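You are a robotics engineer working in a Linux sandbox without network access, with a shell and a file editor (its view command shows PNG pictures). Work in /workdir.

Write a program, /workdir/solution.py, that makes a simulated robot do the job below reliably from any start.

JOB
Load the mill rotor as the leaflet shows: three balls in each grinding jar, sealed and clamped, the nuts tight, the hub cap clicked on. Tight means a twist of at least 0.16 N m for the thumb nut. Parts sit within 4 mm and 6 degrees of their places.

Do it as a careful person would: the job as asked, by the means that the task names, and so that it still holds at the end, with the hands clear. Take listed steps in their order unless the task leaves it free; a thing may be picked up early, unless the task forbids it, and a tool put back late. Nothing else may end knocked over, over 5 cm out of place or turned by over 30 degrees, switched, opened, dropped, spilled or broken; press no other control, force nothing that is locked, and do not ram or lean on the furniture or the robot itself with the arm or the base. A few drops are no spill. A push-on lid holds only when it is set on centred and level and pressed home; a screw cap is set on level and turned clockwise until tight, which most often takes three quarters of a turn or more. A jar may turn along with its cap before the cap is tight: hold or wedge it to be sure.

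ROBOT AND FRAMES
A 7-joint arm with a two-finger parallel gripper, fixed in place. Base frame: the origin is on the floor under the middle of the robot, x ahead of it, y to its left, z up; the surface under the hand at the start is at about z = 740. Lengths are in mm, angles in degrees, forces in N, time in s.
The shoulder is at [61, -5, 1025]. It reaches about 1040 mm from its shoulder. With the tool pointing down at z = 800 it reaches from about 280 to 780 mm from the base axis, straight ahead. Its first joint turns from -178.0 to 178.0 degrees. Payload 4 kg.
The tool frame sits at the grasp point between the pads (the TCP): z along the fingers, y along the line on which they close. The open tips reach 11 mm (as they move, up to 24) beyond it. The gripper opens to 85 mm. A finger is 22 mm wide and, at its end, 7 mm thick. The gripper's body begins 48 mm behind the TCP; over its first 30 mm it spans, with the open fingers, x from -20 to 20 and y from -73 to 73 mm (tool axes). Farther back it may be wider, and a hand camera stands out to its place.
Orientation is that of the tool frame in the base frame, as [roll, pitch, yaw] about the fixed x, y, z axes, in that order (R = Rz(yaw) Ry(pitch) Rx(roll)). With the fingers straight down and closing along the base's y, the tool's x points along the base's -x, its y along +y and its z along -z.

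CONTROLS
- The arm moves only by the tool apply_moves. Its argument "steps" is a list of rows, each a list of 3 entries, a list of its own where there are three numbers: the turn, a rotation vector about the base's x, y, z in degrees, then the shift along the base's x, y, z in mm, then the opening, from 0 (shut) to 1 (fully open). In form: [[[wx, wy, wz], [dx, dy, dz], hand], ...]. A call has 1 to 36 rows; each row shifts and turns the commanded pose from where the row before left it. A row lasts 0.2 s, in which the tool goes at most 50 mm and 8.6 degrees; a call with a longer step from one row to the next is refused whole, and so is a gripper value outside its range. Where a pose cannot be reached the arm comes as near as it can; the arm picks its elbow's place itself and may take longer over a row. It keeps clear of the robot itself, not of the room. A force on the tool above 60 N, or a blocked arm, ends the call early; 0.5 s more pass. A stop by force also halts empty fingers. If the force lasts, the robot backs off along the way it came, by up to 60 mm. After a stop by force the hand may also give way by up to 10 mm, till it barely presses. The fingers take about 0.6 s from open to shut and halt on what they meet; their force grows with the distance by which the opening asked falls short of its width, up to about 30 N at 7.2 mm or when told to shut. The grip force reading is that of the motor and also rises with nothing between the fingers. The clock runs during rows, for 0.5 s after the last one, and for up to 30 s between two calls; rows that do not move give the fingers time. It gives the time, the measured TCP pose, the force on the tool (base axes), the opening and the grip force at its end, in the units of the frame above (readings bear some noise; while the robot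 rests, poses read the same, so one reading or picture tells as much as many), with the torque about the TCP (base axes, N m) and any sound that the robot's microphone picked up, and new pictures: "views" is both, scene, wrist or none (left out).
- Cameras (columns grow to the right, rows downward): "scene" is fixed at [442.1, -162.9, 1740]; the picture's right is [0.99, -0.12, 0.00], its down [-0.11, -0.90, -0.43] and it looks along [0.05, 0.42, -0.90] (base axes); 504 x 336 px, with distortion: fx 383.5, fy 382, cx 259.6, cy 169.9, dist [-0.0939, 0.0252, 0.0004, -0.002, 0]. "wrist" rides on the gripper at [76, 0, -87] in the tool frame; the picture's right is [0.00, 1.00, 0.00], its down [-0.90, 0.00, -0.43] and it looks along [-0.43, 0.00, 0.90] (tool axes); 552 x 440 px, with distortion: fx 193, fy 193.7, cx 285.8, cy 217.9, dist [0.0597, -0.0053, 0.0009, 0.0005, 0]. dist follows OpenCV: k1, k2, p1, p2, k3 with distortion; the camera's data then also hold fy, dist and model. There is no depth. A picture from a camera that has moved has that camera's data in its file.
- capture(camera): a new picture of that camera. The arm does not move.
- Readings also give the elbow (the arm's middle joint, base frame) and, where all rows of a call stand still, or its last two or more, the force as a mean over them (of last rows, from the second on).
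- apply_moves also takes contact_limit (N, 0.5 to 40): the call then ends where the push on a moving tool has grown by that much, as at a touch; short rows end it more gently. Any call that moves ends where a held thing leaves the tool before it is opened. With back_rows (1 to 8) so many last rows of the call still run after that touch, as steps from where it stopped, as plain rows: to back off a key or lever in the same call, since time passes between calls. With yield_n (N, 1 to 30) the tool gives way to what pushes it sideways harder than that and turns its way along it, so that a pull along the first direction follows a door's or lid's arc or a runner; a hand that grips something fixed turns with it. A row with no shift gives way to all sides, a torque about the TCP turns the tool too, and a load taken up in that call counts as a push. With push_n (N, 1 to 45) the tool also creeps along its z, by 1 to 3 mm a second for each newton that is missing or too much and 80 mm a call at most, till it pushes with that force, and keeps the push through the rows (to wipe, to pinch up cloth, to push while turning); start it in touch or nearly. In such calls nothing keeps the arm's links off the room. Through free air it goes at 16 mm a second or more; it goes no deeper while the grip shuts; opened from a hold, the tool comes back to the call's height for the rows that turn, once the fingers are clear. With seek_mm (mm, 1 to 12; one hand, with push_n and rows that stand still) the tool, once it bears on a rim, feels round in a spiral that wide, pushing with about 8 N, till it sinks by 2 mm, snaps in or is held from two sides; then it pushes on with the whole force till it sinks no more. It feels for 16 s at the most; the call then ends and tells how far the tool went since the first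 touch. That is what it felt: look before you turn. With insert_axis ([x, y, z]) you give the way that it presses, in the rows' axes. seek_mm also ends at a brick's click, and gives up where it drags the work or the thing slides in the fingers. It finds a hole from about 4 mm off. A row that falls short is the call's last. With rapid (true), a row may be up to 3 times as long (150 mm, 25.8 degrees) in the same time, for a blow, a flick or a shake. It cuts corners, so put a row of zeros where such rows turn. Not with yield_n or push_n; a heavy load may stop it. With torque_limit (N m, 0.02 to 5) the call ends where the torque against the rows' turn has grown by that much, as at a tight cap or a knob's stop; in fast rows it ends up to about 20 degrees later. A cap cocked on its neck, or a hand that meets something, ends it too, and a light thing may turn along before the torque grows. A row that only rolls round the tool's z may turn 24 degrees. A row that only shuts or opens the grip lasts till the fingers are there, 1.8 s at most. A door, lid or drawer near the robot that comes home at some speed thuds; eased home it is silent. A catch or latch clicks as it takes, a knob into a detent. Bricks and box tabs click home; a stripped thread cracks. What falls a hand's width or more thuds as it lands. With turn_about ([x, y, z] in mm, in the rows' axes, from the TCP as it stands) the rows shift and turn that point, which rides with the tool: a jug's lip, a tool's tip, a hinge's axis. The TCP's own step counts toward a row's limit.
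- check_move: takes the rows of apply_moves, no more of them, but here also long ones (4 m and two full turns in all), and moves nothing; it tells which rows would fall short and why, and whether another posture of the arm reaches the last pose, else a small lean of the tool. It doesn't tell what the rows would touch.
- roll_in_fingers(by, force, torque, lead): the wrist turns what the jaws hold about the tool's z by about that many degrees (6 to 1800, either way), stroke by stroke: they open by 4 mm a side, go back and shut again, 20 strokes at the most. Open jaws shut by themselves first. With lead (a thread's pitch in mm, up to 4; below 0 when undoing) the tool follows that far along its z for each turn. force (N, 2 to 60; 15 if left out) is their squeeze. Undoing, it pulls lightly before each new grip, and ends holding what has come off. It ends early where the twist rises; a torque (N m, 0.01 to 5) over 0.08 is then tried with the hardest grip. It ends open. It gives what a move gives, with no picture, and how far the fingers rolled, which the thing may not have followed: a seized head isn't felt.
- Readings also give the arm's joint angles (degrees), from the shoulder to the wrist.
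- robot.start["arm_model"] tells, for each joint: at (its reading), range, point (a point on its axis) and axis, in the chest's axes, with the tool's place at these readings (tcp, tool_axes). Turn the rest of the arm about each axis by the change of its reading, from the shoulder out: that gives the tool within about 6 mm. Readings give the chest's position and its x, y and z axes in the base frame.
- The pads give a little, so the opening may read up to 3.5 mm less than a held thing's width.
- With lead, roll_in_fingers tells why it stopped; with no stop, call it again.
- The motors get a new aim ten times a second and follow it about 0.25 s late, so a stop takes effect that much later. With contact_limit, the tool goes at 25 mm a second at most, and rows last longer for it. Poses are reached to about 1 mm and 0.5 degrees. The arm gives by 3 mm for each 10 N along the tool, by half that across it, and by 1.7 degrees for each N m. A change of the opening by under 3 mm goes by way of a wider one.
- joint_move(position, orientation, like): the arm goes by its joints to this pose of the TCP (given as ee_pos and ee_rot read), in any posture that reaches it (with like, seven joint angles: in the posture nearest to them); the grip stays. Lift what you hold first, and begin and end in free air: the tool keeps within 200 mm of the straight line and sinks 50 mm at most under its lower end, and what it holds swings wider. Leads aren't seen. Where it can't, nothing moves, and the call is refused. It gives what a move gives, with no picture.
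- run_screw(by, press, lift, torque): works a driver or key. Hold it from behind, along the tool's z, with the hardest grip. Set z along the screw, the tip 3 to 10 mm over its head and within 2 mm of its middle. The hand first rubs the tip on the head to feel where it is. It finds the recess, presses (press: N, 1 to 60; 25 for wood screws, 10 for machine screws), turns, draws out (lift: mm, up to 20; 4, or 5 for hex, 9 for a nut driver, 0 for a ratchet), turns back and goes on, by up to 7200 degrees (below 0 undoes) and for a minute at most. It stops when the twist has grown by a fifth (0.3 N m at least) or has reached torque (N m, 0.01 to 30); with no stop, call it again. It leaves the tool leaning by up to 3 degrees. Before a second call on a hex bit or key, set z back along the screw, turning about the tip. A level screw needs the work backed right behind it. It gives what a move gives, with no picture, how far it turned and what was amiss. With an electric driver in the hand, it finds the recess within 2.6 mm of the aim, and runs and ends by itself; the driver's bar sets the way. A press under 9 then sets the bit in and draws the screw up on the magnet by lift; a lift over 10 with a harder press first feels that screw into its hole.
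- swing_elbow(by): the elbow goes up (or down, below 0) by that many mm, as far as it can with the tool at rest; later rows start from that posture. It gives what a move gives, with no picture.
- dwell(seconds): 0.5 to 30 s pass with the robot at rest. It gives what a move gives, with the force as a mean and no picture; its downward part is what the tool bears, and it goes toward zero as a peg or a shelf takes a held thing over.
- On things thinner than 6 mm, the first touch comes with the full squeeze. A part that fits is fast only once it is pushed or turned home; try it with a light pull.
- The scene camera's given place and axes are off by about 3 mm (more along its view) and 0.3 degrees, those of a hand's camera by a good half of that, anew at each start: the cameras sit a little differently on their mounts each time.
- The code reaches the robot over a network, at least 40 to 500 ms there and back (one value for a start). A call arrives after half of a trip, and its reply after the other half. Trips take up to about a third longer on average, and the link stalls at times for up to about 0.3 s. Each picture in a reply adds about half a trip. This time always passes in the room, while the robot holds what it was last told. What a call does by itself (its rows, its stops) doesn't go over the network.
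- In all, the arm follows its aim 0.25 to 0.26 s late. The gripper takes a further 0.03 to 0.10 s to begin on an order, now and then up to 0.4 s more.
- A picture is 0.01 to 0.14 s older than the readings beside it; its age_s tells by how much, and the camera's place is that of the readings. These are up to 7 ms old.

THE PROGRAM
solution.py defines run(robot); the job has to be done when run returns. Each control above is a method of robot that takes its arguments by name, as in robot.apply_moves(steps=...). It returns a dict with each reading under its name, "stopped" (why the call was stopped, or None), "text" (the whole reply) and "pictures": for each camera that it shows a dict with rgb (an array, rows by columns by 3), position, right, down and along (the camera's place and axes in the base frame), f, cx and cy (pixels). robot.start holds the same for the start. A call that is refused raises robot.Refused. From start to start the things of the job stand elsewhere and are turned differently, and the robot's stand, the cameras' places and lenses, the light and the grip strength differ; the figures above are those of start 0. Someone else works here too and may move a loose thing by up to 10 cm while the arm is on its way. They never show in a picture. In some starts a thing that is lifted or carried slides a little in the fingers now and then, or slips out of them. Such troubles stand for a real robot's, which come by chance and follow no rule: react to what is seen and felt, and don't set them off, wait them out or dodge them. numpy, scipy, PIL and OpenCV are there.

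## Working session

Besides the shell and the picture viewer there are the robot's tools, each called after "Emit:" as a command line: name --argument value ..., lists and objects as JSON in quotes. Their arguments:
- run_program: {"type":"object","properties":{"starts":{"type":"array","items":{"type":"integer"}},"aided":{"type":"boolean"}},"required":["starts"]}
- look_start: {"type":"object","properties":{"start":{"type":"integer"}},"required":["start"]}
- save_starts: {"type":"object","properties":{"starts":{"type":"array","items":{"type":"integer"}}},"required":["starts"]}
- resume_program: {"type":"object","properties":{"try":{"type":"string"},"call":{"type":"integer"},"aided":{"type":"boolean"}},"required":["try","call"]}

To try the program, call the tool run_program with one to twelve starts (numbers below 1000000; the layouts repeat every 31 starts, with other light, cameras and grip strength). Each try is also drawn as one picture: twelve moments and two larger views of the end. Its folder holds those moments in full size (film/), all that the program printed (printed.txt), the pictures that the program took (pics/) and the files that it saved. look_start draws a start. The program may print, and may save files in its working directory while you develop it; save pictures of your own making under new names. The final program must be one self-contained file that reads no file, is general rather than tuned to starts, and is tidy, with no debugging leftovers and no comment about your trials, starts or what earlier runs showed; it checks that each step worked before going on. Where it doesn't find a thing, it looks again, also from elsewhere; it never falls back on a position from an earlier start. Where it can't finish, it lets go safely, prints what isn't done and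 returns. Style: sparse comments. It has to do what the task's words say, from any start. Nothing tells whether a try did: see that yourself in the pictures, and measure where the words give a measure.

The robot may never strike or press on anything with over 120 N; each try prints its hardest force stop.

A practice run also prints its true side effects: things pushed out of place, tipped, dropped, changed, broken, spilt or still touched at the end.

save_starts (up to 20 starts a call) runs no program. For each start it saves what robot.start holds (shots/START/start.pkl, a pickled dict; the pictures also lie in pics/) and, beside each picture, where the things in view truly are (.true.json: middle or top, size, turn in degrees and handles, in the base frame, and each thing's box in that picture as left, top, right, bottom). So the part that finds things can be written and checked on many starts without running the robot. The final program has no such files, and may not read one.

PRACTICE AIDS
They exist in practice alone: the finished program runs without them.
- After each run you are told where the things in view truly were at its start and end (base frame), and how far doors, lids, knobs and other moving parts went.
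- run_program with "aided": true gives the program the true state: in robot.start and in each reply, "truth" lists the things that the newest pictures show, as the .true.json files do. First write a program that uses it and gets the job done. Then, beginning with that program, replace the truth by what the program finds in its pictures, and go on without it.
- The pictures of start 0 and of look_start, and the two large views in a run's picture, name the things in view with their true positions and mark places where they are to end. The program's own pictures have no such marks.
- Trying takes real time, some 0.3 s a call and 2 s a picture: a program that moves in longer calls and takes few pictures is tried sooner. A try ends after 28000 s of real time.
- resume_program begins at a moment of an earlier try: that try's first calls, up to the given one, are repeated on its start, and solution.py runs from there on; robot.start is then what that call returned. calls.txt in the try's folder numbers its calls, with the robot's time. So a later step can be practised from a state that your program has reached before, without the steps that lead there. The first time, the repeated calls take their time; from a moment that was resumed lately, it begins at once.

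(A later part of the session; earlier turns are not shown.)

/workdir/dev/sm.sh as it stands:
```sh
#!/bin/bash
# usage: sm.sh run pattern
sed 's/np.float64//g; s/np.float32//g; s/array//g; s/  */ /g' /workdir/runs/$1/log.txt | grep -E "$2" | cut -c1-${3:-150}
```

Emit:
run_program --starts '[10,25,28,13,14,29,30,4,22,16,20,17]' --aided true

```text
start 10: the program ran to its end; ended at 683 s after 290 calls; force stops 0; side effects: none; picture: runs/026_start10/film.png
truly, at the start (base frame, mm): mill rotor middle [641.0, 290.0, 798.0], turned -47.0 degrees; grinding jar middle [535.0, 419.0, 767.0], turned -166.0 degrees; grinding ball middle [396.0, 195.0, 748.0], turned 171.0 degrees; grinding ball middle [588.0, 74.0, 748.0], turned 171.0 degrees; grinding ball middle [268.0, 312.0, 748.0], turned -23.0 degrees; seal ring middle [327.0, 354.0, 758.0], turned 45.0 degrees; grinding jar lid middle [489.0, 354.0, 751.0], turned 45.0 degrees; clamp bar middle [753.0, 216.0, 746.0], turned -46.0 degrees; grinding jar middle [514.0, 537.0, 767.0], turned 34.0 degrees; grinding ball middle [518.0, 190.0, 756.0], turned 45.0 degrees; grinding ball middle [493.0, 142.0, 754.0], turned 63.0 degrees; grinding ball middle [467.0, 278.0, 748.0], turned 18.0 degrees; seal ring middle [385.0, 297.0, 758.0], turned 45.0 degrees; grinding jar lid middle [393.0, 409.0, 751.0], turned 2.0 degrees; clamp bar middle [817.0, 168.0, 746.0], turned -17.0 degrees; hub cap middle [610.0, 22.0, 749.0], turned -51.0 degrees
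truly, at the end (base frame, mm): mill rotor middle [641.0, 290.0, 798.0], turned -47.0 degrees; grinding jar middle [682.0, 248.0, 791.0], turned 175.0 degrees; grinding ball middle [690.0, 247.0, 780.0], turned 152.0 degrees; grinding ball middle [604.0, 322.0, 780.0], turned 119.0 degrees; grinding ball middle [593.0, 336.0, 780.0], turned 33.0 degrees; seal ring middle [651.0, 219.0, 788.0], turned -21.0 degrees; grinding jar lid middle [489.0, 354.0, 751.0], turned 45.0 degrees; clamp bar middle [753.0, 216.0, 746.0], turned -46.0 degrees; grinding jar middle [602.0, 332.0, 791.0], turned 46.0 degrees; grinding ball middle [676.0, 256.0, 780.0], turned -81.0 degrees; grinding ball middle [675.0, 240.0, 780.0], turned 159.0 degrees; grinding ball middle [609.0, 339.0, 780.0], turned -174.0 degrees; seal ring middle [544.0, 361.0, 755.0], turned 75.0 degrees; grinding jar lid middle [393.0, 409.0, 751.0], turned 2.0 degrees; clamp bar middle [817.0, 168.0, 746.0], turned -17.0 degrees; hub cap middle [641.0, 290.0, 789.0], turned -47.0 degrees
Trying again: the seal ring has shifted in the fingers
Trying again: the seal ring has slipped
Trying again: stopped in row 4: the held thing left the tool; the commanded pose is now the measured one
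Trying again: stopped in row 13: the held thing left the tool; the commanded pose is now the measured one
Trying again: the seal ring is not where it was seen
Trying again: no loose seal ring is to be seen
Trying again: no loose seal ring is to be seen
Trying again: no loose seal ring is to be seen
Trying again: no loose seal ring is to be seen
Not done: seal ring, seal ring, lid, lid, clamp bar, clamp bar, thumb nut, thumb nut, thumb nut, thumb nut

start 25: the program ran to its end; ended at 1892 s after 726 calls; force stops 0; side effects: none; picture: runs/026_start25/film.png
truly, at the start (base frame, mm): mill rotor middle [674.0, 305.0, 798.0], turned -46.0 degrees; grinding jar middle [603.0, 480.0, 767.0], turned 40.0 degrees; grinding ball middle [560.0, 430.0, 748.0], turned -58.0 degrees; grinding ball middle [711.0, 104.0, 748.0], turned 151.0 degrees; grinding ball middle [690.0, 134.0, 748.0], turned -165.0 degrees; seal ring middle [380.0, 377.0, 758.0], turned 45.0 degrees; grinding jar lid middle [497.0, 382.0, 751.0], turned 21.0 degrees; clamp bar middle [774.0, 146.0, 746.0], turned -116.0 degrees; grinding jar middle [537.0, 531.0, 767.0], turned -148.0 degrees; grinding ball middle [649.0, 148.0, 748.0], turned -38.0 degrees; grinding ball middle [421.0, 238.0, 748.0], turned 119.0 degrees; grinding ball middle [538.0, 119.0, 756.0], turned -99.0 degrees; seal ring middle [438.0, 319.0, 758.0], turned 45.0 degrees; grinding jar lid middle [445.0, 470.0, 751.0], turned 40.0 degrees; clamp bar middle [880.0, 190.0, 746.0], turned 119.0 degrees; hub cap middle [602.0, 13.0, 749.0], turned -12.0 degrees
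truly, at the end (base frame, mm): mill rotor middle [674.0, 305.0, 798.0], turned -46.0 degrees; grinding jar middle [634.0, 348.0, 791.0], turned 99.0 degrees; seal ring middle [635.0, 349.0, 810.0], turned 46.0 degrees; grinding jar lid middle [715.0, 265.0, 824.0], turned 22.0 degrees; clamp bar middle [715.0, 264.0, 841.0], turned -46.0 degrees; grinding jar middle [715.0, 264.0, 791.0], turned -125.0 degrees; seal ring middle [714.0, 264.0, 810.0], turned 47.0 degrees; grinding jar lid middle [634.0, 349.0, 824.0], turned 40.0 degrees; clamp bar middle [635.0, 347.0, 841.0], turned 134.0 degrees; hub cap middle [674.0, 305.0, 789.0], turned -16.0 degrees; thumb nut middle [746.0, 293.0, 856.0], turned 0.0 degrees; thumb nut middle [665.0, 377.0, 856.0], turned 58.0 degrees; thumb nut middle [603.0, 317.0, 856.0], turned -157.0 degrees; thumb nut middle [684.0, 234.0, 856.0], turned -123.0 degrees; leaflet middle [836.0, 485.0, 873.0], turned -45.0 degrees; ball rest middle [521.0, 193.0, 744.0], turned -50.0 degrees
Trying again: the thumb nut has slipped
Trying again: stopped in row 2: the held thing left the tool; the commanded pose is now the measured one
Trying again: the fingers did not close on the thumb nut
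Trying again: stopped in row 8: the held thing left the tool; the commanded pose is now the measured one
Trying again: the fingers did not close on the thumb nut
Trying again: the fingers did not close on the thumb nut
Trying again: the fingers did not close on the thumb nut
Trying again: there is no way to take the thumb nut
Trying again: there is no way to take the fallen thumb nut
Trying again: there is no way to take the thumb nut
The rotor is loaded.

start 28: the program ran to its end; ended at 881 s after 435 calls; force stops 0; side effects: none; picture: runs/026_start28/film.png
truly, at the start (base frame, mm): mill rotor middle [515.0, 322.0, 798.0], turned -44.0 degrees; grinding jar middle [440.0, 485.0, 767.0], turned 136.0 degrees; grinding ball middle [524.0, 152.0, 748.0], turned 61.0 degrees; grinding ball middle [474.0, 119.0, 748.0], turned -1.0 degrees; grinding ball middle [734.0, 169.0, 748.0], turned 77.0 degrees; seal ring middle [219.0, 390.0, 758.0], turned 45.0 degrees; grinding jar lid middle [348.0, 387.0, 751.0], turned 147.0 degrees; clamp bar middle [649.0, 226.0, 746.0], turned -56.0 degrees; grinding jar middle [367.0, 537.0, 767.0], turned 113.0 degrees; grinding ball middle [256.0, 264.0, 748.0], turned 40.0 degrees; grinding ball middle [402.0, 433.0, 748.0], turned -86.0 degrees; grinding ball middle [597.0, 122.0, 748.0], turned -33.0 degrees; seal ring middle [277.0, 332.0, 758.0], turned 45.0 degrees; grinding jar lid middle [292.0, 451.0, 751.0], turned 1.0 degrees; clamp bar middle [671.0, 108.0, 746.0], turned 132.0 degrees; hub cap middle [329.0, 282.0, 749.0], turned -122.0 degrees
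truly, at the end (base frame, mm): mill rotor middle [515.0, 322.0, 798.0], turned -44.0 degrees; grinding jar middle [474.0, 363.0, 791.0], turned 135.0 degrees; seal ring middle [556.0, 282.0, 810.0], turned 54.0 degrees; grinding jar lid middle [475.0, 364.0, 824.0], turned 144.0 degrees; clamp bar middle [556.0, 281.0, 841.0], turned -44.0 degrees; grinding jar middle [556.0, 282.0, 791.0], turned 113.0 degrees; seal ring middle [475.0, 363.0, 810.0], turned 51.0 degrees; grinding jar lid middle [557.0, 282.0, 824.0], turned -2.0 degrees; clamp bar middle [475.0, 363.0, 841.0], turned 136.0 degrees; hub cap middle [515.0, 322.0, 789.0], turned -122.0 degrees; thumb nut middle [443.0, 332.0, 856.0], turned 7.0 degrees; thumb nut middle [503.0, 394.0, 856.0], turned -84.0 degrees; thumb nut middle [526.0, 251.0, 856.0], turned -29.0 degrees; leaflet middle [688.0, 483.0, 873.0], turned -44.0 degrees; ball rest middle [402.0, 192.0, 744.0], turned -45.0 degrees; seal rest middle [248.0, 361.0, 750.0], turned -45.0 degrees
The rotor is loaded.

start 13: the program ran to its end; ended at 1013 s after 445 calls; force stops 0; side effects: none; picture: runs/026_start13/film.png
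truly, at the start (base frame, mm): mill rotor middle [517.0, 232.0, 798.0], turned -42.0 degrees; grinding jar middle [438.0, 388.0, 767.0], turned 76.0 degrees; grinding ball middle [301.0, 130.0, 748.0], turned 180.0 degrees; grinding ball middle [317.0, 204.0, 748.0], turned 90.0 degrees; grinding ball middle [437.0, 108.0, 756.0], turned 125.0 degrees; seal ring middle [214.0, 307.0, 758.0], turned 46.0 degrees; grinding jar lid middle [364.0, 322.0, 751.0], turned -166.0 degrees; clamp bar middle [653.0, 162.0, 746.0], turned -49.0 degrees; grinding jar middle [412.0, 521.0, 767.0], turned -179.0 degrees; grinding ball middle [665.0, 59.0, 748.0], turned 39.0 degrees; grinding ball middle [286.0, 172.0, 748.0], turned 102.0 degrees; seal ring middle [273.0, 250.0, 758.0], turned 46.0 degrees; clamp bar middle [746.0, 109.0, 746.0], turned -41.0 degrees; hub cap middle [536.0, 40.0, 749.0], turned -175.0 degrees; thumb nut middle [626.0, 12.0, 748.0], turned -119.0 degrees; thumb nut middle [467.0, -10.0, 748.0], turned 146.0 degrees
truly, at the end (base frame, mm): mill rotor middle [517.0, 232.0, 798.0], turned -43.0 degrees; grinding jar middle [561.0, 193.0, 791.0], turned 131.0 degrees; seal ring middle [561.0, 193.0, 810.0], turned 43.0 degrees; grinding jar lid middle [474.0, 272.0, 824.0], turned -170.0 degrees; clamp bar middle [560.0, 193.0, 841.0], turned -43.0 degrees; grinding jar middle [474.0, 272.0, 791.0], turned 148.0 degrees; seal ring middle [474.0, 271.0, 810.0], turned 49.0 degrees; grinding jar lid middle [561.0, 193.0, 824.0], turned 133.0 degrees; clamp bar middle [475.0, 271.0, 841.0], turned -42.0 degrees; hub cap middle [517.0, 232.0, 789.0], turned -174.0 degrees; thumb nut middle [531.0, 161.0, 856.0], turned -22.0 degrees; thumb nut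 middle [445.0, 240.0, 856.0], turned -157.0 degrees; thumb nut middle [589.0, 225.0, 856.0], turned 167.0 degrees; thumb nut middle [503.0, 303.0, 856.0], turned -27.0 degrees; leaflet middle [685.0, 395.0, 873.0], turned -42.0 degrees; ball rest middle [412.0, 100.0, 744.0], turned -45.0 degrees
Trying again: the jar is not where it was seen
The rotor is loaded.

start 14: the program ran to its end; ended at 973 s after 448 calls; force stops 0; side effects: none; picture: runs/026_start14/film.png
truly, at the start (base frame, mm): mill rotor middle [679.0, 191.0, 798.0], turned -43.0 degrees; grinding jar middle [606.0, 340.0, 767.0], turned -124.0 degrees; grinding ball middle [491.0, 133.0, 748.0], turned -123.0 degrees; grinding ball middle [437.0, 55.0, 748.0], turned 32.0 degrees; grinding ball middle [346.0, 182.0, 748.0], turned -48.0 degrees; seal ring middle [380.0, 235.0, 758.0], turned 45.0 degrees; grinding jar lid middle [475.0, 256.0, 751.0], turned 45.0 degrees; clamp bar middle [790.0, 84.0, 746.0], turned 121.0 degrees; grinding jar middle [556.0, 437.0, 767.0], turned -166.0 degrees; grinding ball middle [640.0, -1.0, 748.0], turned 162.0 degrees; grinding ball middle [631.0, -124.0, 748.0], turned 98.0 degrees; grinding ball middle [436.0, 290.0, 748.0], turned 42.0 degrees; seal ring middle [438.0, 177.0, 758.0], turned 45.0 degrees; grinding jar lid middle [503.0, 347.0, 751.0], turned 37.0 degrees; clamp bar middle [945.0, 21.0, 746.0], turned 30.0 degrees; hub cap middle [517.0, -20.0, 749.0], turned -39.0 degrees
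truly, at the end (base frame, mm): mill rotor middle [679.0, 191.0, 798.0], turned -43.0 degrees; grinding jar middle [722.0, 151.0, 791.0], turned -164.0 degrees; seal ring middle [635.0, 231.0, 810.0], turned 40.0 degrees; grinding jar lid middle [723.0, 152.0, 824.0], turned 46.0 degrees; clamp bar middle [720.0, 151.0, 841.0], turned 137.0 degrees; grinding jar middle [636.0, 231.0, 791.0], turned -145.0 degrees; seal ring middle [723.0, 150.0, 810.0], turned 41.0 degrees; grinding jar lid middle [637.0, 232.0, 824.0], turned 40.0 degrees; clamp bar middle [637.0, 231.0, 841.0], turned 137.0 degrees; hub cap middle [679.0, 191.0, 789.0], turned -28.0 degrees; thumb nut middle [750.0, 183.0, 856.0], turned 45.0 degrees; thumb nut middle [692.0, 120.0, 856.0], turned 49.0 degrees; thumb nut middle [607.0, 199.0, 856.0], turned -55.0 degrees; thumb nut middle [665.0, 262.0, 856.0], turned 159.0 degrees; leaflet middle [836.0, 343.0, 873.0], turned -45.0 degrees; ball rest middle [543.0, 51.0, 744.0], turned -45.0 degrees
The rotor is loaded.

start 29: the program ran to its end; ended at 1040 s after 438 calls; force stops 0; side effects: none; picture: runs/026_start29/film.png
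truly, at the start (base frame, mm): mill rotor middle [671.0, 118.0, 798.0], turned -42.0 degrees; grinding jar middle [571.0, 258.0, 767.0], turned 38.0 degrees; grinding ball middle [392.0, 49.0, 748.0], turned -67.0 degrees; grinding ball middle [623.0, -61.0, 748.0], turned 38.0 degrees; grinding ball middle [474.0, -55.0, 748.0], turned 134.0 degrees; seal ring middle [389.0, 182.0, 758.0], turned 36.0 degrees; grinding jar lid middle [516.0, 189.0, 751.0], turned 151.0 degrees; clamp bar middle [819.0, 40.0, 746.0], turned -69.0 degrees; grinding jar middle [526.0, 337.0, 767.0], turned -122.0 degrees; grinding ball middle [650.0, -97.0, 748.0], turned 105.0 degrees; grinding ball middle [572.0, 19.0, 748.0], turned 51.0 degrees; grinding ball middle [497.0, 39.0, 756.0], turned -111.0 degrees; seal ring middle [438.0, 116.0, 758.0], turned 36.0 degrees; grinding jar lid middle [467.0, 272.0, 751.0], turned 53.0 degrees; clamp bar middle [832.0, -44.0, 746.0], turned 130.0 degrees; hub cap middle [663.0, -151.0, 749.0], turned 65.0 degrees
truly, at the end (base frame, mm): mill rotor middle [671.0, 118.0, 798.0], turned -42.0 degrees; grinding jar middle [715.0, 80.0, 791.0], turned 67.0 degrees; seal ring middle [626.0, 158.0, 810.0], turned 32.0 degrees; grinding jar lid middle [628.0, 158.0, 824.0], turned 155.0 degrees; clamp bar middle [714.0, 80.0, 841.0], turned -42.0 degrees; grinding jar middle [627.0, 158.0, 791.0], turned -122.0 degrees; seal ring middle [714.0, 80.0, 810.0], turned 36.0 degrees; grinding jar lid middle [716.0, 80.0, 824.0], turned 55.0 degrees; clamp bar middle [626.0, 157.0, 841.0], turned 138.0 degrees; hub cap middle [671.0, 118.0, 789.0], turned 61.0 degrees; thumb nut middle [743.0, 112.0, 856.0], turned 80.0 degrees; thumb nut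 middle [685.0, 48.0, 856.0], turned -2.0 degrees; thumb nut middle [599.0, 125.0, 856.0], turned -97.0 degrees; thumb nut middle [656.0, 189.0, 856.0], turned 119.0 degrees; leaflet middle [836.0, 273.0, 873.0], turned -45.0 degrees; ball rest middle [534.0, -16.0, 744.0], turned -45.0 degrees
The rotor is loaded.

start 30: the program ran to its end; ended at 1479 s after 640 calls; force stops 0; side effects: none; picture: runs/026_start30/film.png
truly, at the start (base frame, mm): mill rotor middle [622.0, 230.0, 798.0], turned 47.0 degrees; grinding jar middle [545.0, 395.0, 767.0], turned -165.0 degrees; grinding ball middle [481.0, 154.0, 756.0], turned 153.0 degrees; grinding ball middle [450.0, 245.0, 748.0], turned 49.0 degrees; grinding ball middle [584.0, -73.0, 748.0], turned -28.0 degrees; seal ring middle [305.0, 306.0, 758.0], turned 41.0 degrees; grinding jar lid middle [471.0, 304.0, 751.0], turned -51.0 degrees; clamp bar middle [696.0, 87.0, 746.0], turned -44.0 degrees; grinding jar middle [436.0, 450.0, 767.0], turned -146.0 degrees; grinding ball middle [415.0, 83.0, 748.0], turned 10.0 degrees; grinding ball middle [247.0, 265.0, 748.0], turned -13.0 degrees; grinding ball middle [445.0, 57.0, 748.0], turned -135.0 degrees; seal ring middle [359.0, 245.0, 758.0], turned 41.0 degrees; grinding jar lid middle [377.0, 363.0, 751.0], turned -16.0 degrees; clamp bar middle [745.0, 63.0, 746.0], turned 144.0 degrees; hub cap middle [598.0, 53.0, 749.0], turned 39.0 degrees
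truly, at the end (base frame, mm): mill rotor middle [623.0, 229.0, 798.0], turned 47.0 degrees; grinding jar middle [584.0, 188.0, 791.0], turned 165.0 degrees; seal ring middle [584.0, 188.0, 810.0], turned 10.0 degrees; grinding jar lid middle [585.0, 187.0, 824.0], turned -47.0 degrees; clamp bar middle [583.0, 188.0, 841.0], turned -133.0 degrees; seal ring middle [663.0, 272.0, 810.0], turned 36.0 degrees; grinding jar lid middle [663.0, 272.0, 824.0], turned -46.0 degrees; clamp bar middle [663.0, 271.0, 841.0], turned -133.0 degrees; hub cap middle [623.0, 229.0, 789.0], turned 34.0 degrees; thumb nut middle [552.0, 217.0, 856.0], turned -42.0 degrees; thumb nut middle [615.0, 158.0, 856.0], turned -53.0 degrees; thumb nut middle [632.0, 301.0, 856.0], turned 29.0 degrees; thumb nut middle [694.0, 242.0, 856.0], turned 50.0 degrees; leaflet middle [752.0, 411.0, 873.0], turned -46.0 degrees; large crucible middle [830.0, 48.0, 760.0], turned 45.0 degrees; ball rest middle [478.0, 124.0, 744.0], turned -41.0 degrees
Trying again: the lid is not where it was seen
Trying again: the fingers did not close on the thumb nut
Trying again: the fingers did not close on the thumb nut
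Trying again: the fingers did not close on the thumb nut
Trying again: there is no way to take the thumb nut
Trying again: there is no way to take the thumb nut
Trying again: there is no way to take the thumb nut
Trying again: there is no way to take the thumb nut
Trying again: there is no way to take the thumb nut
The rotor is loaded.

start 4: the program ran to its end; ended at 1156 s after 454 calls; force stops 0; side effects: none; picture: runs/026_start4/film.png
truly, at the start (base frame, mm): mill rotor middle [627.0, 349.0, 798.0], turned -47.0 degrees; grinding jar middle [527.0, 520.0, 767.0], turned 34.0 degrees; grinding ball middle [304.0, 328.0, 748.0], turned 138.0 degrees; grinding ball middle [561.0, 193.0, 756.0], turned -21.0 degrees; grinding ball middle [539.0, 105.0, 748.0], turned -128.0 degrees; seal ring middle [336.0, 421.0, 758.0], turned 37.0 degrees; grinding jar lid middle [468.0, 413.0, 751.0], turned 42.0 degrees; clamp bar middle [786.0, 237.0, 746.0], turned -46.0 degrees; grinding jar middle [414.0, 482.0, 767.0], turned -145.0 degrees; grinding ball middle [697.0, 213.0, 748.0], turned -116.0 degrees; grinding ball middle [429.0, 293.0, 748.0], turned 164.0 degrees; grinding ball middle [507.0, 122.0, 748.0], turned 24.0 degrees; seal ring middle [385.0, 356.0, 758.0], turned 37.0 degrees; grinding jar lid middle [455.0, 604.0, 751.0], turned 109.0 degrees; clamp bar middle [863.0, 216.0, 746.0], turned -45.0 degrees; hub cap middle [665.0, 173.0, 749.0], turned 146.0 degrees
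truly, at the end (base frame, mm): mill rotor middle [627.0, 349.0, 798.0], turned -47.0 degrees; grinding jar middle [668.0, 307.0, 791.0], turned 13.0 degrees; seal ring middle [668.0, 307.0, 810.0], turned 46.0 degrees; grinding jar lid middle [668.0, 309.0, 824.0], turned 43.0 degrees; clamp bar middle [668.0, 307.0, 841.0], turned -47.0 degrees; grinding jar middle [587.0, 391.0, 791.0], turned -142.0 degrees; seal ring middle [587.0, 390.0, 810.0], turned 36.0 degrees; grinding jar lid middle [587.0, 391.0, 824.0], turned 109.0 degrees; clamp bar middle [588.0, 391.0, 841.0], turned -46.0 degrees; hub cap middle [627.0, 349.0, 789.0], turned 142.0 degrees; thumb nut middle [698.0, 337.0, 856.0], turned 35.0 degrees; thumb nut middle [635.0, 278.0, 856.0], turned 176.0 degrees; thumb nut middle [556.0, 362.0, 856.0], turned -66.0 degrees; thumb nut middle [618.0, 421.0, 856.0], turned 168.0 degrees; leaflet middle [783.0, 534.0, 873.0], turned -45.0 degrees; ball rest middle [508.0, 228.0, 744.0], turned -45.0 degrees
The rotor is loaded.

start 22: the program ran to its end; ended at 1241 s after 567 calls; force stops 0; side effects: none; picture: runs/026_start22/film.png
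truly, at the start (base frame, mm): mill rotor middle [719.0, 120.0, 798.0], turned -51.0 degrees; grinding jar middle [607.0, 283.0, 767.0], turned -160.0 degrees; grinding ball middle [469.0, 17.0, 748.0], turned 124.0 degrees; grinding ball middle [594.0, 191.0, 748.0], turned -23.0 degrees; seal ring middle [417.0, 167.0, 758.0], turned 43.0 degrees; grinding jar lid middle [551.0, 227.0, 751.0], turned 41.0 degrees; clamp bar middle [836.0, 23.0, 746.0], turned -39.0 degrees; grinding jar middle [623.0, 438.0, 767.0], turned 159.0 degrees; grinding ball middle [590.0, -93.0, 748.0], turned -157.0 degrees; grinding ball middle [723.0, -191.0, 748.0], turned -153.0 degrees; grinding ball middle [557.0, 89.0, 756.0], turned 107.0 degrees; seal ring middle [473.0, 106.0, 758.0], turned 43.0 degrees; grinding jar lid middle [493.0, 292.0, 751.0], turned 50.0 degrees; clamp bar middle [868.0, -41.0, 746.0], turned -30.0 degrees; hub cap middle [968.0, 26.0, 749.0], turned -125.0 degrees; thumb nut middle [658.0, -75.0, 748.0], turned 133.0 degrees
truly, at the end (base frame, mm): mill rotor middle [713.0, 102.0, 798.0], turned -65.0 degrees; grinding jar middle [738.0, 51.0, 791.0], turned -143.0 degrees; grinding jar lid middle [738.0, 50.0, 824.0], turned 29.0 degrees; clamp bar middle [738.0, 50.0, 841.0], turned -65.0 degrees; grinding jar lid middle [690.0, 155.0, 824.0], turned 37.0 degrees; clamp bar middle [690.0, 154.0, 841.0], turned -65.0 degrees; hub cap middle [713.0, 102.0, 789.0], turned -114.0 degrees; thumb nut middle [699.0, 31.0, 856.0], turned -128.0 degrees; thumb nut middle [727.0, 173.0, 856.0], turned -91.0 degrees; thumb nut middle [777.0, 68.0, 856.0], turned -119.0 degrees; thumb nut middle [650.0, 136.0, 856.0], turned -118.0 degrees; leaflet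 middle [871.0, 308.0, 873.0], turned -45.0 degrees; ball rest middle [583.0, 20.0, 744.0], turned -45.0 degrees; seal rest middle [445.0, 136.0, 750.0], turned -47.0 degrees; large crucible middle [936.0, -58.0, 760.0], turned 45.0 degrees; large crucible lid middle [883.0, -111.0, 750.0], turned 45.0 degrees
Trying again: the thumb nut has shifted in the fingers
Trying again: the thumb nut is not on its stud
Trying again: the thumb nut is not where it was seen
The rotor is loaded.

start 16: the program ran to its end; ended at 1038 s after 439 calls; force stops 0; side effects: none; picture: runs/026_start16/film.png
truly, at the start (base frame, mm): mill rotor middle [558.0, 215.0, 798.0], turned -48.0 degrees; grinding jar middle [458.0, 343.0, 767.0], turned 45.0 degrees; grinding ball middle [465.0, 459.0, 748.0], turned 26.0 degrees; grinding ball middle [390.0, 109.0, 754.0], turned 69.0 degrees; grinding ball middle [477.0, 42.0, 756.0], turned -47.0 degrees; seal ring middle [287.0, 229.0, 758.0], turned 31.0 degrees; grinding jar lid middle [379.0, 282.0, 751.0], turned 43.0 degrees; clamp bar middle [702.0, 130.0, 746.0], turned 120.0 degrees; grinding jar middle [403.0, 396.0, 767.0], turned 43.0 degrees; grinding ball middle [639.0, -39.0, 748.0], turned 149.0 degrees; grinding ball middle [523.0, 410.0, 748.0], turned 148.0 degrees; grinding ball middle [536.0, 34.0, 748.0], turned -81.0 degrees; seal ring middle [329.0, 159.0, 758.0], turned 31.0 degrees; grinding jar lid middle [326.0, 358.0, 751.0], turned 34.0 degrees; clamp bar middle [747.0, 85.0, 746.0], turned -48.0 degrees; hub cap middle [566.0, -121.0, 749.0], turned -148.0 degrees
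truly, at the end (base frame, mm): mill rotor middle [559.0, 215.0, 798.0], turned -48.0 degrees; grinding jar middle [598.0, 172.0, 791.0], turned 61.0 degrees; seal ring middle [596.0, 172.0, 810.0], turned 34.0 degrees; grinding jar lid middle [599.0, 172.0, 824.0], turned 40.0 degrees; clamp bar middle [597.0, 171.0, 841.0], turned 132.0 degrees; grinding jar middle [521.0, 259.0, 791.0], turned 43.0 degrees; seal ring middle [521.0, 258.0, 810.0], turned 30.0 degrees; grinding jar lid middle [521.0, 259.0, 824.0], turned 35.0 degrees; clamp bar middle [520.0, 258.0, 841.0], turned -48.0 degrees; hub cap middle [559.0, 215.0, 789.0], turned -150.0 degrees; thumb nut middle [565.0, 143.0, 856.0], turned -49.0 degrees; thumb nut middle [552.0, 287.0, 856.0], turned -11.0 degrees; thumb nut middle [629.0, 200.0, 856.0], turned 179.0 degrees; thumb nut middle [488.0, 230.0, 856.0], turned -77.0 degrees; leaflet middle [730.0, 379.0, 873.0], turned -45.0 degrees; ball rest middle [437.0, 91.0, 744.0], turned -45.0 degrees
Trying again: the lid is not where it was seen
The rotor is loaded.

start 20: the program ran to its end; ended at 1025 s after 460 calls; force stops 0; side effects: none; picture: runs/026_start20/film.png
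truly, at the start (base frame, mm): mill rotor middle [567.0, 288.0, 798.0], turned -52.0 degrees; grinding jar middle [461.0, 405.0, 767.0], turned 45.0 degrees; grinding ball middle [477.0, 27.0, 748.0], turned -152.0 degrees; grinding ball middle [398.0, 331.0, 748.0], turned -127.0 degrees; grinding ball middle [469.0, 77.0, 748.0], turned -123.0 degrees; seal ring middle [272.0, 362.0, 758.0], turned 40.0 degrees; grinding jar lid middle [400.0, 498.0, 751.0], turned -135.0 degrees; clamp bar middle [702.0, 196.0, 746.0], turned -52.0 degrees; grinding jar middle [475.0, 569.0, 767.0], turned 67.0 degrees; grinding ball middle [219.0, 311.0, 748.0], turned 170.0 degrees; grinding ball middle [522.0, 41.0, 748.0], turned -12.0 degrees; grinding ball middle [380.0, 196.0, 756.0], turned 106.0 degrees; seal ring middle [324.0, 299.0, 758.0], turned 40.0 degrees; grinding jar lid middle [345.0, 421.0, 751.0], turned 32.0 degrees; clamp bar middle [714.0, 111.0, 746.0], turned -44.0 degrees; hub cap middle [654.0, 44.0, 749.0], turned -168.0 degrees
truly, at the end (base frame, mm): mill rotor middle [567.0, 288.0, 798.0], turned -52.0 degrees; grinding jar middle [604.0, 243.0, 791.0], turned 54.0 degrees; seal ring middle [533.0, 334.0, 810.0], turned 36.0 degrees; grinding jar lid middle [604.0, 242.0, 824.0], turned -139.0 degrees; clamp bar middle [602.0, 243.0, 841.0], turned -52.0 degrees; grinding jar middle [533.0, 335.0, 791.0], turned 30.0 degrees; seal ring middle [604.0, 243.0, 810.0], turned 35.0 degrees; grinding jar lid middle [534.0, 334.0, 824.0], turned 32.0 degrees; clamp bar middle [532.0, 335.0, 841.0], turned -52.0 degrees; hub cap middle [567.0, 288.0, 789.0], turned -173.0 degrees; thumb nut middle [498.0, 308.0, 856.0], turned -64.0 degrees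; thumb nut middle [566.0, 361.0, 856.0], turned 114.0 degrees; thumb nut middle [569.0, 216.0, 856.0], turned 153.0 degrees; thumb nut middle [637.0, 269.0, 856.0], turned 73.0 degrees; leaflet middle [730.0, 449.0, 873.0], turned -45.0 degrees; ball rest middle [440.0, 169.0, 744.0], turned -50.0 degrees
Trying again: the jar has shifted in the fingers
Trying again: the thumb nut has slipped
Trying again: stopped in row 2: the held thing left the tool; the commanded pose is now the measured one
The rotor is loaded.

start 17: the program ran to its end; ended at 911 s after 418 calls; force stops 0; side effects: none; picture: runs/026_start17/film.png
truly, at the start (base frame, mm): mill rotor middle [663.0, 100.0, 798.0], turned -45.0 degrees; grinding jar middle [594.0, 248.0, 767.0], turned -98.0 degrees; grinding ball middle [700.0, -144.0, 748.0], turned 51.0 degrees; grinding ball middle [454.0, 247.0, 748.0], turned 126.0 degrees; grinding ball middle [513.0, -56.0, 754.0], turned -47.0 degrees; seal ring middle [377.0, 152.0, 758.0], turned 36.0 degrees; grinding jar lid middle [517.0, 194.0, 751.0], turned 92.0 degrees; clamp bar middle [789.0, -7.0, 746.0], turned -55.0 degrees; grinding jar middle [565.0, 380.0, 767.0], turned 60.0 degrees; grinding ball middle [378.0, 40.0, 748.0], turned -76.0 degrees; grinding ball middle [700.0, -37.0, 748.0], turned -25.0 degrees; grinding ball middle [505.0, 70.0, 748.0], turned -76.0 degrees; seal ring middle [424.0, 85.0, 758.0], turned 36.0 degrees; grinding jar lid middle [492.0, 288.0, 751.0], turned 41.0 degrees; clamp bar middle [843.0, -33.0, 746.0], turned -56.0 degrees; hub cap middle [590.0, -130.0, 749.0], turned -118.0 degrees
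truly, at the end (base frame, mm): mill rotor middle [663.0, 100.0, 798.0], turned -45.0 degrees; grinding jar middle [704.0, 59.0, 791.0], turned -100.0 degrees; seal ring middle [622.0, 142.0, 810.0], turned 33.0 degrees; grinding jar lid middle [623.0, 142.0, 824.0], turned 93.0 degrees; clamp bar middle [705.0, 61.0, 841.0], turned -45.0 degrees; grinding jar middle [622.0, 142.0, 791.0], turned 39.0 degrees; seal ring middle [704.0, 59.0, 810.0], turned 37.0 degrees; grinding jar lid middle [704.0, 59.0, 824.0], turned 42.0 degrees; clamp bar middle [623.0, 142.0, 841.0], turned -45.0 degrees; hub cap middle [663.0, 100.0, 789.0], turned -112.0 degrees; thumb nut middle [674.0, 29.0, 856.0], turned 131.0 degrees; thumb nut middle [592.0, 111.0, 856.0], turned 64.0 degrees; thumb nut middle [735.0, 90.0, 856.0], turned 51.0 degrees; thumb nut middle [653.0, 172.0, 856.0], turned -104.0 degrees; leaflet middle [832.0, 261.0, 873.0], turned -45.0 degrees; ball rest middle [527.0, -41.0, 744.0], turned -45.0 degrees
The rotor is loaded.
```

```bash
cd /workdir/dev; ./sm.sh 026_start10 "" 170 | awk '/PLAN seal/{f=1} f' | grep -v "^ \(jar\|lid\|clamp\|thumb\|hub\|ball\)\|calibrate\|leaflet" | head -70
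```

```text
PLAN seal ring (-58.0, 0.0) 0.0 False (54, -1.7, 14, 0, 0, 0) 32 32
[34 hover t=232 call 118]
hover seal ring [385.48 296.58 756. ] [(([-0.31, -0.25]), 0.85)]
grip 52.4 54
[35 over t=241 call 124]
held seal ring [ 1.31 -0. 18.8 ] 0.1 [-3.36 0. 3.31] 0.63 TRUE [ 0.58 -0.29 5. ] [869.0, 875.0]
TROUBLE the seal ring has shifted in the fingers 
PLAN seal ring (-58.0, 0.0) 0.1 False (54, -1.7, 14, 0, 0, 0) 43 42
[36 hover t=256 call 132]
hover seal ring [327.09 354.2 756. ] [(([-0.06, -0.27]), 0.85)]
grip 54.1 54
[37 over t=265 call 138]
held seal ring [ 1.18 0. 18.1 ] 0.2 [-0.4 0.15 -2.15] 0.67 TRUE [-0.01 0.49 -0.2 ] [847.0, 852.0]
rotor [ 0.24 -0.26 -0.1 ] 0.52
guide [ 0.69 -0.29] 0.86
TROUBLE the seal ring has slipped 
TROUBLE stopped in row 4: the held thing left the tool; the commanded pose is now the measured one 
 seal ring 0.85[482. 456. 740.] 0.05[453. 418. 740.] 0.04[490. 504. 740.] 
[52 bench t=320 call 165]
PLAN seal ring (-58.0, 0.0) 2.1 False (54, 1.5, 14, 0, 0, 0) 27 32
[53 hover t=340 call 166]
hover seal ring [482.14 456.48 740. ] [(([ 0.48, -0.54]), 0.71)]
grip 53.8 54
TROUBLE stopped in row 13: the held thing left the tool; the commanded pose is now the measured one 
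 seal ring 0.26[546. 358. 740.] 0.08[648. 209. 762.] 0.03[512. 393. 740.] 
[68 bench t=398 call 193]
PLAN seal ring (-58.0, 0.0) 4.5 False (54, 1.5, 14, 0, 0, 0) -34 12
[69 hover t=418 call 194]
hover seal ring [545.55 358.17 740. ] [(([-0.26, 3.7 ]), 0.1)]
TROUBLE the seal ring is not where it was seen 
 seal ring 0.19[545. 358. 740.] 0.09[566. 322. 762.] 0.05[508. 387. 740.] 
[84 bench t=467 call 215]
TROUBLE no loose seal ring is to be seen 
 seal ring 0.15[546. 358. 740.] 0.09[647. 211. 762.] 0.04[508. 385. 740.] 
[99 bench t=534 call 236]
TROUBLE no loose seal ring is to be seen 
 seal ring 0.16[546. 358. 740.] 0.04[509. 390. 740.] 
[114 bench t=601 call 257]
TROUBLE no loose seal ring is to be seen 
 seal ring 0.20[545. 359. 740.] 0.08[566. 324. 762.] 0.07[507. 388. 740.] 
[129 bench t=662 call 278]
TROUBLE no loose seal ring is to be seen 
```

```bash
cd /workdir/dev; n=$(grep -n "left the tool" ../runs/026_start10/calls.log | head -1 | cut -d: -f1); sed -n "$((n-32)),$((n+14))p" ../runs/026_start10/calls.log | sed 's/  */ /g; s/\[ /[/g' | cut -c1-190
```

```text
112 222.5 14 [575.1 316.5 890.9] [-179.9, -0.1, 31.5] F [-0.4, -0.4, -0.1] [0.01, -0.02, -0.02] g 15.9 21.6 j [31, 47, 0, 63, 0, 69, 0] 
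113 224.2 4 [602.7 333.2 858. ] [-179.9, -0.1, 31.5] F [0.0, -0.7, -0.6] [0.02, 0.0, 0.0] g 15.9 22.0 j [31, 54, 0, 56, 0, 70, 0] 
114 225.4 3 [602.9 333.5 845.9] [-179.9, -0.1, 31.5] F [0.5, -0.2, 0.2] [-0.01, -0.01, -0.01] g 15.9 21.8 j [31, 55, 0, 56, 0, 69, 0] 
115 226.4 1 [602.7 333.4 845.7] [-179.9, -0.1, 31.5] F [0.9, 1.1, -0.1] [0.03, 0.0, 0.0] g 30.6 0.1 j [31, 55, 0, 56, 0, 69, 0] 
116 227.5 2 [602.4 331.5 885.7] [-179.9, -0.2, 31.5] F [-0.3, 0.2, -0.6] [0.01, -0.01, 0.01] g 30.6 0.1 j [31, 52, 0, 54, 0, 74, 0] 
117 229.4 5 [558. 306.7 890.4] [-180.0, -16.0, 31.5] F [-0.1, -0.1, -0.5] [0.0, -0.01, 0.0] g 49.9 0.1 j [32, 35, 1, 90, -1, 39, 1] 
118 232.1 9 [386.4 296.1 817.6] [180.0, -0.1, 32.2] F [0.0, 0.7, -0.8] [-0.02, 0.01, -0.01] g 68.6 0.1 j [42, 35, 0, 106, 0, 39, -10] 
119 233.2 2 [387. 296.4 792.5] [180.0, -0.1, 32.2] F [0.1, 0.5, -0.4] [0.03, 0.02, -0.04] g 68.6 0.0 j [42, 38, 0, 107, 0, 36, -10] 
120 234.1 1 [384.5 296.2 788.4] [180.0, -0.1, 32.2] F [0.4, -0.2, 0.1] [0.0, 0.0, 0.01] g 68.6 0.1 j [42, 38, 0, 107, 0, 35, -10] 
121 235.3 3 {'contact_limit': 6} [383.6 296.3 774.8] [180.0, -0.1, 32.2] F [-0.1, 0.1, -0.2] [-0.01, 0.01, -0.05] g 68.6 0.0 j [42, 40, 0, 108, 0, 33, -10] 
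122 237.0 1 [383.6 296.3 774.8] [180.0, -0.1, 32.2] F [-0.6, 0.6, 0.4] [0.0, 0.01, 0.03] g 52.4 21.9 j [42, 40, 0, 108, 0, 33, -10] 
123 238.0 2 [384.5 296. 787.5] [180.0, -0.1, 32.2] F [1.3, -0.3, 0.3] [-0.01, -0.01, 0.01] g 52.4 22.6 j [42, 38, 0, 107, 0, 34, -10] 
124 241.3 13 [632.3 218.6 883.3] [180.0, 0.0, 31.8] F [-0.4, 0.9, -0.3] [-0.01, 0.01, 0.0] g 52.1 21.4 j [22, 49, 2, 61, -1, 70, 12] 
125 242.8 4 [632.2 218.6 883.4] [180.0, 0.0, 31.8] F [-0.2, 0.0, -0.1] [0.0, 0.01, -0.01] g 52.1 20.7 j [22, 49, 2, 61, -1, 70, 12] 
126 244.3 4 [631.8 218.4 908.8] [180.0, 0.0, 31.8] F [0.0, 0.4, 0.4] [-0.01, -0.01, -0.01] g 52.1 21.0 j [22, 48, 2, 59, -1, 73, 12] 
127 247.4 12 [485. 454.3 782.7] [179.9, -0.1, 47.0] F [0.4, -0.8, 0.1] [-0.01, -0.03, 0.0] g 52.1 21.3 j [46, 57, -2, 64, 2, 59, -1] 
128 248.3 1 [483.8 454.2 777.7] [179.9, 0.0, 47.0] F [0.0, 1.0, -0.1] [-0.03, 0.03, -0.03] g 52.1 20.9 j [46, 57, -2, 64, 2, 58, -1] 
129 251.2 13 {'contact_limit': 4} [481.1 454.9 760.4] [179.9, 0.0, 47.0] F [-0.3, -0.5, 0.4] [0.0, 0.06, 0.02] g 52.1 21.2 j [46, 58, -2, 65, 2, 56, -2] stopped in row 12: the force on the t
130 252.3 1 [481.2 454.9 760.4] [179.9, 0.0, 47.0] F [0.3, 0.1, 0.3] [0.02, 0.03, 0.03] g 68.7 0.0 j [46, 58, -2, 65, 2, 56, -2] 
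131 253.2 1 [480.8 455.3 780. ] [179.9, 0.0, 47.0] F [0.2, 0.3, -0.5] [0.01, -0.02, 0.02] g 68.7 0.1 j [46, 57, -2, 65, 2, 58, -2] 
132 255.7 8 [326.8 355.1 814.5] [-179.9, -0.3, 43.2] F [0.0, 0.0, -0.7] [0.02, 0.02, 0.0] g 68.7 0.1 j [51, 36, -2, 105, 2, 39, -11] 
133 256.9 2 [326.4 355.5 791.7] [-179.9, -0.2, 43.3] F [-1.0, -0.2, -0.2] [0.04, -0.02, -0.04] g 68.7 0.1 j [52, 38, -2, 106, 2, 36, -12] 
134 257.7 1 [326.8 353. 788.6] [-179.9, -0.2, 43.2] F [-0.1, 0.2, -0.3] [-0.01, 0.01, 0.01] g 68.7 0.1 j [51, 38, -2, 107, 2, 35, -11] 
135 258.9 3 {'contact_limit': 6} [326.1 353. 774.1] [-179.9, -0.2, 43.2] F [0.5, -0.2, -0.6] [-0.01, -0.01, -0.02] g 68.7 0.2 j [51, 40, -2, 107, 2, 33, -12] 
136 260.5 1 [326.1 353.1 774.1] [-179.9, -0.2, 43.3] F [-0.4, -0.1, 0.2] [-0.02, 0.0, 0.01] g 54.1 21.8 j [52, 40, -2, 107, 2, 33, -12] 
137 261.6 2 [326.3 352.2 788.7] [-179.9, -0.2, 43.2] F [-0.4, 0.3, 0.3] [-0.02, -0.03, 0.01] g 54.1 20.9 j [51, 38, -2, 107, 2, 35, -11] 
138 265.2 15 [640.1 209.7 864.8] [180.0, -0.1, 41.9] F [-0.8, 0.1, 0.1] [-0.01, -0.01, 0.0] g 54.1 21.9 j [20, 51, 0, 61, 0, 68, 22] 
139 267.3 4 [679.6 245.1 850.1] [180.0, -0.3, 41.6] F [-1.6, -0.7, 0.2] [-0.01, 0.01, -0.06] g 47.6 21.7 j [22, 59, 0, 46, 0, 75, 20] 
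140 268.1 1 [679.6 245.6 848.3] [179.9, -0.3, 41.6] F [-2.8, -2.3, 0.1] [-0.04, 0.03, -0.03] g 47.6 21.0 j [22, 59, 0, 46, 0, 75, 20] 
141 269.0 1 [680.3 245.4 845.4] [180.0, -0.2, 41.6] F [-3.5, -1.6, 0.8] [-0.06, 0.06, -0.03] g 47.0 20.7 j [22, 60, 0, 46, 0, 74, 20] 
142 269.8 1 [680. 245.2 842.8] [179.9, -0.1, 41.6] F [-3.1, -3.7, 1.4] [-0.11, 0.05, -0.01] g 47.0 20.4 j [22, 60, 0, 46, 0, 74, 20] 
143 271.3 4 [679.9 245. 842. ] [-180.0, -0.1, 41.6] F [-4.8, -3.0, 2.4] [-0.09, 0.07, -0.04] g 47.0 20.2 j [22, 60, 0, 46, 0, 74, 20] 
144 272.6 4 [680.5 247.9 855. ] [-180.0, -0.1, 41.7] F [-0.4, -0.8, -0.8] [-0.01, -0.04, 0.0] g 0.0 16.1 j [22, 59, 0, 44, 0, 76, 20] stopped in row 4: the held thing left the tool; the comm
145 274.1 4 [680.3 247.8 855.5] [-180.0, -0.2, 41.7] F [-0.1, 0.3, 0.9] [0.01, 0.01, -0.03] g 0.0 16.6 j [22, 59, 0, 44, 0, 76, 20] 
146 275.1 1 [680.3 247.8 855.5] [-180.0, -0.2, 41.7] F [0.1, 0.3, -0.4] [-0.02, 0.01, 0.06] g 7.6 0.0 j [22, 59, 0, 44, 0, 76, 20] 
147 276.6 4 [680.2 248.1 906.9] [-180.0, -0.2, 41.7] F [-0.3, 0.7, -0.1] [0.0, 0.0, -0.03] g 7.6 0.1 j [22, 57, 0, 39, 0, 83, 20] 
148 280.2 10 [434. 147.6 1091.6] [-180.0, -0.2, 41.7] F [0.2, 0.6, -0.1] [-0.02, -0.04, 0.03] g 7.6 0.1 j [20, 12, -2, 84, 0, 83, 20] 
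149 282.8 0 joint [431.2 148.2 1088.6] [-179.9, -0.3, 21.7] F [-0.4, -0.2, 0.4] [-0.01, 0.03, -0.01] g 7.6 0.1 j [22, 12, 0, 85, 0, 83, 0] 
150 284.9 6 [616.3 274.8 1049.4] [-180.0, 0.2, 26.4] F [-0.4, 0.7, 0.0] [-0.02, 0.0, 0.0] g 85.2 0.0 j [26, 48, 0, 33, 0, 100, 0] 
151 286.6 4 [614.8 276.9 960.6] [-179.9, -7.9, 26.4] F [0.1, 0.2, -0.9] [0.01, 0.02, 0.03] g 85.2 0.1 j [26, 40, -1, 64, 1, 68, 0] 
152 289.8 12 [617.5 276.5 914.8] [179.8, 0.2, 106.4] F [1.2, 0.7, 0.8] [-0.02, -0.04, -0.02] g 85.2 0.1 j [19, 50, -18, 55, 15, 77, 72] 
153 294.9 22 [617.6 276.9 915. ] [-179.9, 0.3, -53.5] F [-0.2, 1.1, 0.3] [-0.01, 0.01, 0.02] g 85.2 0.0 j [33, 49, 16, 56, -13, 77, -73] 
154 296.1 1 [617.6 277.1 940.3] [-179.9, 0.2, -53.4] F [0.5, -0.1, -0.5] [-0.01, 0.04, 0.0] g 85.2 0.1 j [33, 48, 16, 53, -12, 80, -73] 
155 299.8 15 [470.3 429.6 940.5] [179.9, -23.6, 46.5] F [-0.4, 0.6, -0.4] [0.0, 0.0, 0.01] g 85.2 0.1 j [40, 30, -9, 93, 9, 34, -7] 
156 302.1 8 [303.4 265. 938.1] [179.9, -9.6, 47.3] F [-0.2, -0.5, 0.1] [0.0, 0.0, -0.01] g 85.2 0.0 j [36, 9, -13, 120, 4, 42, -4] 
157 304.4 7 [431.5 121.4 939.3] [-180.0, -12.0, 17.7] F [-0.5, -0.8, 0.4] [0.0, 0.0, -0.01] g 85.2 0.0 j [18, 11, 0, 118, 0, 40, 0] 
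158 306.7 8 [614. -26.7 938.7] [179.9, -23.4, -2.6] F [1.2, -0.4, 0.6] [-0.01, 0.01, 0.02] g 85.2 0.2 j [4, 25, 9, 101, -8, 31, 8] 
```

```bash
cd /workdir/dev; ./sm.sh 026_start22 "" 150 | awk '/PLAN thumb/{f=1} f' | grep -v "^ \(jar\|lid\|clamp\|hub\|ball\|seal\)\|leaflet\|^\[" | awk '/^stroke/{c++; if(c>2 && !/True/) next} !/^stroke/{c=0} 1' | head -70
```

```text
PLAN thumb nut (-58.0, 43.0) 3.6 False (28.5, 3, 14, 0, 0, 0) 43 148
hover thumb nut [658.3 -74.47 740. ] [(([ 0.32, -0.49]), 0.98)]
grip 28.5 28.5
held thumb nut [ 1.25 -0.01 27.4 ] -0.1 [ 0.2 0.01 -0.71] 0.92 TRUE [0.34 0.33 0.8 ] [884.0, 901.0]
rotor [ 0.17 -0.3 0.12] 0.43
guide [0.31 0.14] 0.75
nut touch True [ 0.52 -0.45 -0.6 ]
tug [-4.2 -0.6 -7.8]
stroke 478 False [ 0.15 0.13 -0.43] [ 3.2 -1.2 -0.4] [0.04 0.04 0.01]
stroke 766 False [ 0.25 -0.27 -0.43] [-1.4 -1.2 1.1] [0.05 0.01 0.01]
stroke 2134 True [ 0.45 0.33 -1.08] [ 1. -1. 0.] [-0.04 -0.05 -0.1 ]
twist -0.03 2140
twist 0.1 2146
stroke 2146 True [-0.15 0.13 -0.95] [-1. -0.1 -0.4] [-0.06 0.01 0.04]
twist 0.16 2152
twist 0.28 2158
verify thumb nut [0.5 0.06 0.02] -0.0 0.82
PLAN thumb nut (-58.0, -43.0) 7.7 False (28.5, 3, 14, 16, 0, 0) 106 68
hover thumb nut [ 681.19 -156.28 740. ] [(([ 0.07, -0.19]), 0.98)]
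grip 27.7 28.5
held thumb nut [-3.47 -0. 28.46] 16.2 [ 0.52 -0.02 0.25] 0.86 TRUE [-0.07 -0.06 -0.3 ] [883.0, 899.0]
rotor [ 0.03 0.03 -0.02] 0.53
guide [ 0.22 -0.38] 0.5
nut touch True [ 0.13 0.05 -0.6 ]
tug [ 3.3 0.3 -1.8]
held thumb nut [-3.47 -0. 28.46] 16.2 [ 3.41 0.03 -2.03] 0.69 TRUE [ 0.37 1.49 -2.01] [881.0, 898.0]
TROUBLE the thumb nut has shifted in the fingers 
TROUBLE the thumb nut is not on its stud 
calibrate [713.17 102.29 115.4 74.72 -0.97 -87.31 -19.97 -20.04 88.09] 0.49
calibrate [713.2 102.24 115.48 74.71 -0.93 -87.4 -19.95 -20.06 88.09] 0.46
anyhow thumb nut [ 680.7 -153.52 740. ] 0.82/1/-20 0.82/1/-26 0.82/1/-20 0.81/1/-15 0.42/81/85 0.41/81/85
 thumb nut 0.96[924. 67. 740.] 0.90[ 681. -154. 740.] 0.90[ 739. -132. 740.]
PLAN thumb nut (-58.0, -43.0) 6.9 False (28.5, 3, 14, 16, 0, 0) 9 77
hover thumb nut [ 738.81 -132.38 740. ] [(([ 0.11, -0.19]), 0.94)]
grip 28.9 28.5
held thumb nut [-1.91 -0. 29.54] 16.2 [ 0.01 0.01 -0.11] 0.78 TRUE [ 0.29 -0.03 0.48] [883.0, 899.0]
rotor [-0.27 -0.02 -0.07] 0.5
guide [ 0.3 -0.02] 0.44
nut touch True [ 0.03 0.18 -0.3 ]
tug [ 1.2 2.8 -5.9]
stroke 288 False [-0.28 0.83 -0.14] [ 1.8 4.5 -0.6] [0.06 0.07 0.04]
stroke 432 False [-0.48 0.73 0.16] [-1.3 1.5 0.5] [-0.03 0.09 0.02]
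stroke 2161 True [-0.73 -1.96 -0.41] [ 0.1 0.9 -1. ] [ 0.01 -0.01 -0.08]
twist 0.25 2167
twist 0.23 2173
twist 0.34 2179
verify thumb nut [0.41 0.2 0.09] -0.0 0.71
PLAN thumb nut (58.0, 43.0) 3.7 False (28.5, 3, 14, 0, 0, 0) 46 157
hover thumb nut [ 680.7 -153.52 740. ] []
TROUBLE the thumb nut is not where it was seen 
calibrate [713.33 102.02 115.45 74.62 -0.86 -87.31 -19.97 -20.04 88.09] 0.47
calibrate [713.35 102.02 115.47 74.59 -0.84 -87.52 -19.96 -20.05 88.08] 0.46
anyhow thumb nut [ 757.72 -159. 740. ] 0.82/1/-51 0.81/1/-63 0.81/1/-97 0.80/1/-65 0.38/84/99 0.37/84/100
 thumb nut 0.95[924. 66. 740.] 0.94[ 758. -159. 740.]
PLAN thumb nut (58.0, 43.0) 5.7 False (28.5, 3, 14, 0, 0, 0) -43 157
hover thumb nut [ 757.72 -159. 740. ] [(([ 0.34, -0.01]), 0.98)]
grip 28.7 28.5
held thumb nut [-0.14 0. 26.7 ] 0.2 [-0.09 0.13 0.24] 0.84 TRUE [ 0.05 -0.42 0.3 ] [884.0, 900.0]
rotor [-0.11 0.15 -0.11] 0.48
guide [0.17 0.11] 0.62
nut touch True [ 0.39 -0.02 -1.5 ]
tug [ -2.5 -2.2 -11.5]
stroke 478 False [0.45 0.8 0.47] [-1.9 -0.1 -0.6] [-0.07 0.07 0.03]
stroke 766 False [0.15 0.4 0.27] [-1.1 -2.1 -0.3] [-0.01 -0.01 0.01]
stroke 2146 True [0.55 0.8 1.06] [-0.9 -0.3 0.1] [ 0. 0.02 -0.19]
stroke 2146 True [-0.45 0.5 0.85] [-2. -2.3 0. ] [0.03 0.02 0.01]
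twist -0.03 2152
twist 0.13 2158
twist 0.25 2164
twist 0.26 2170
```

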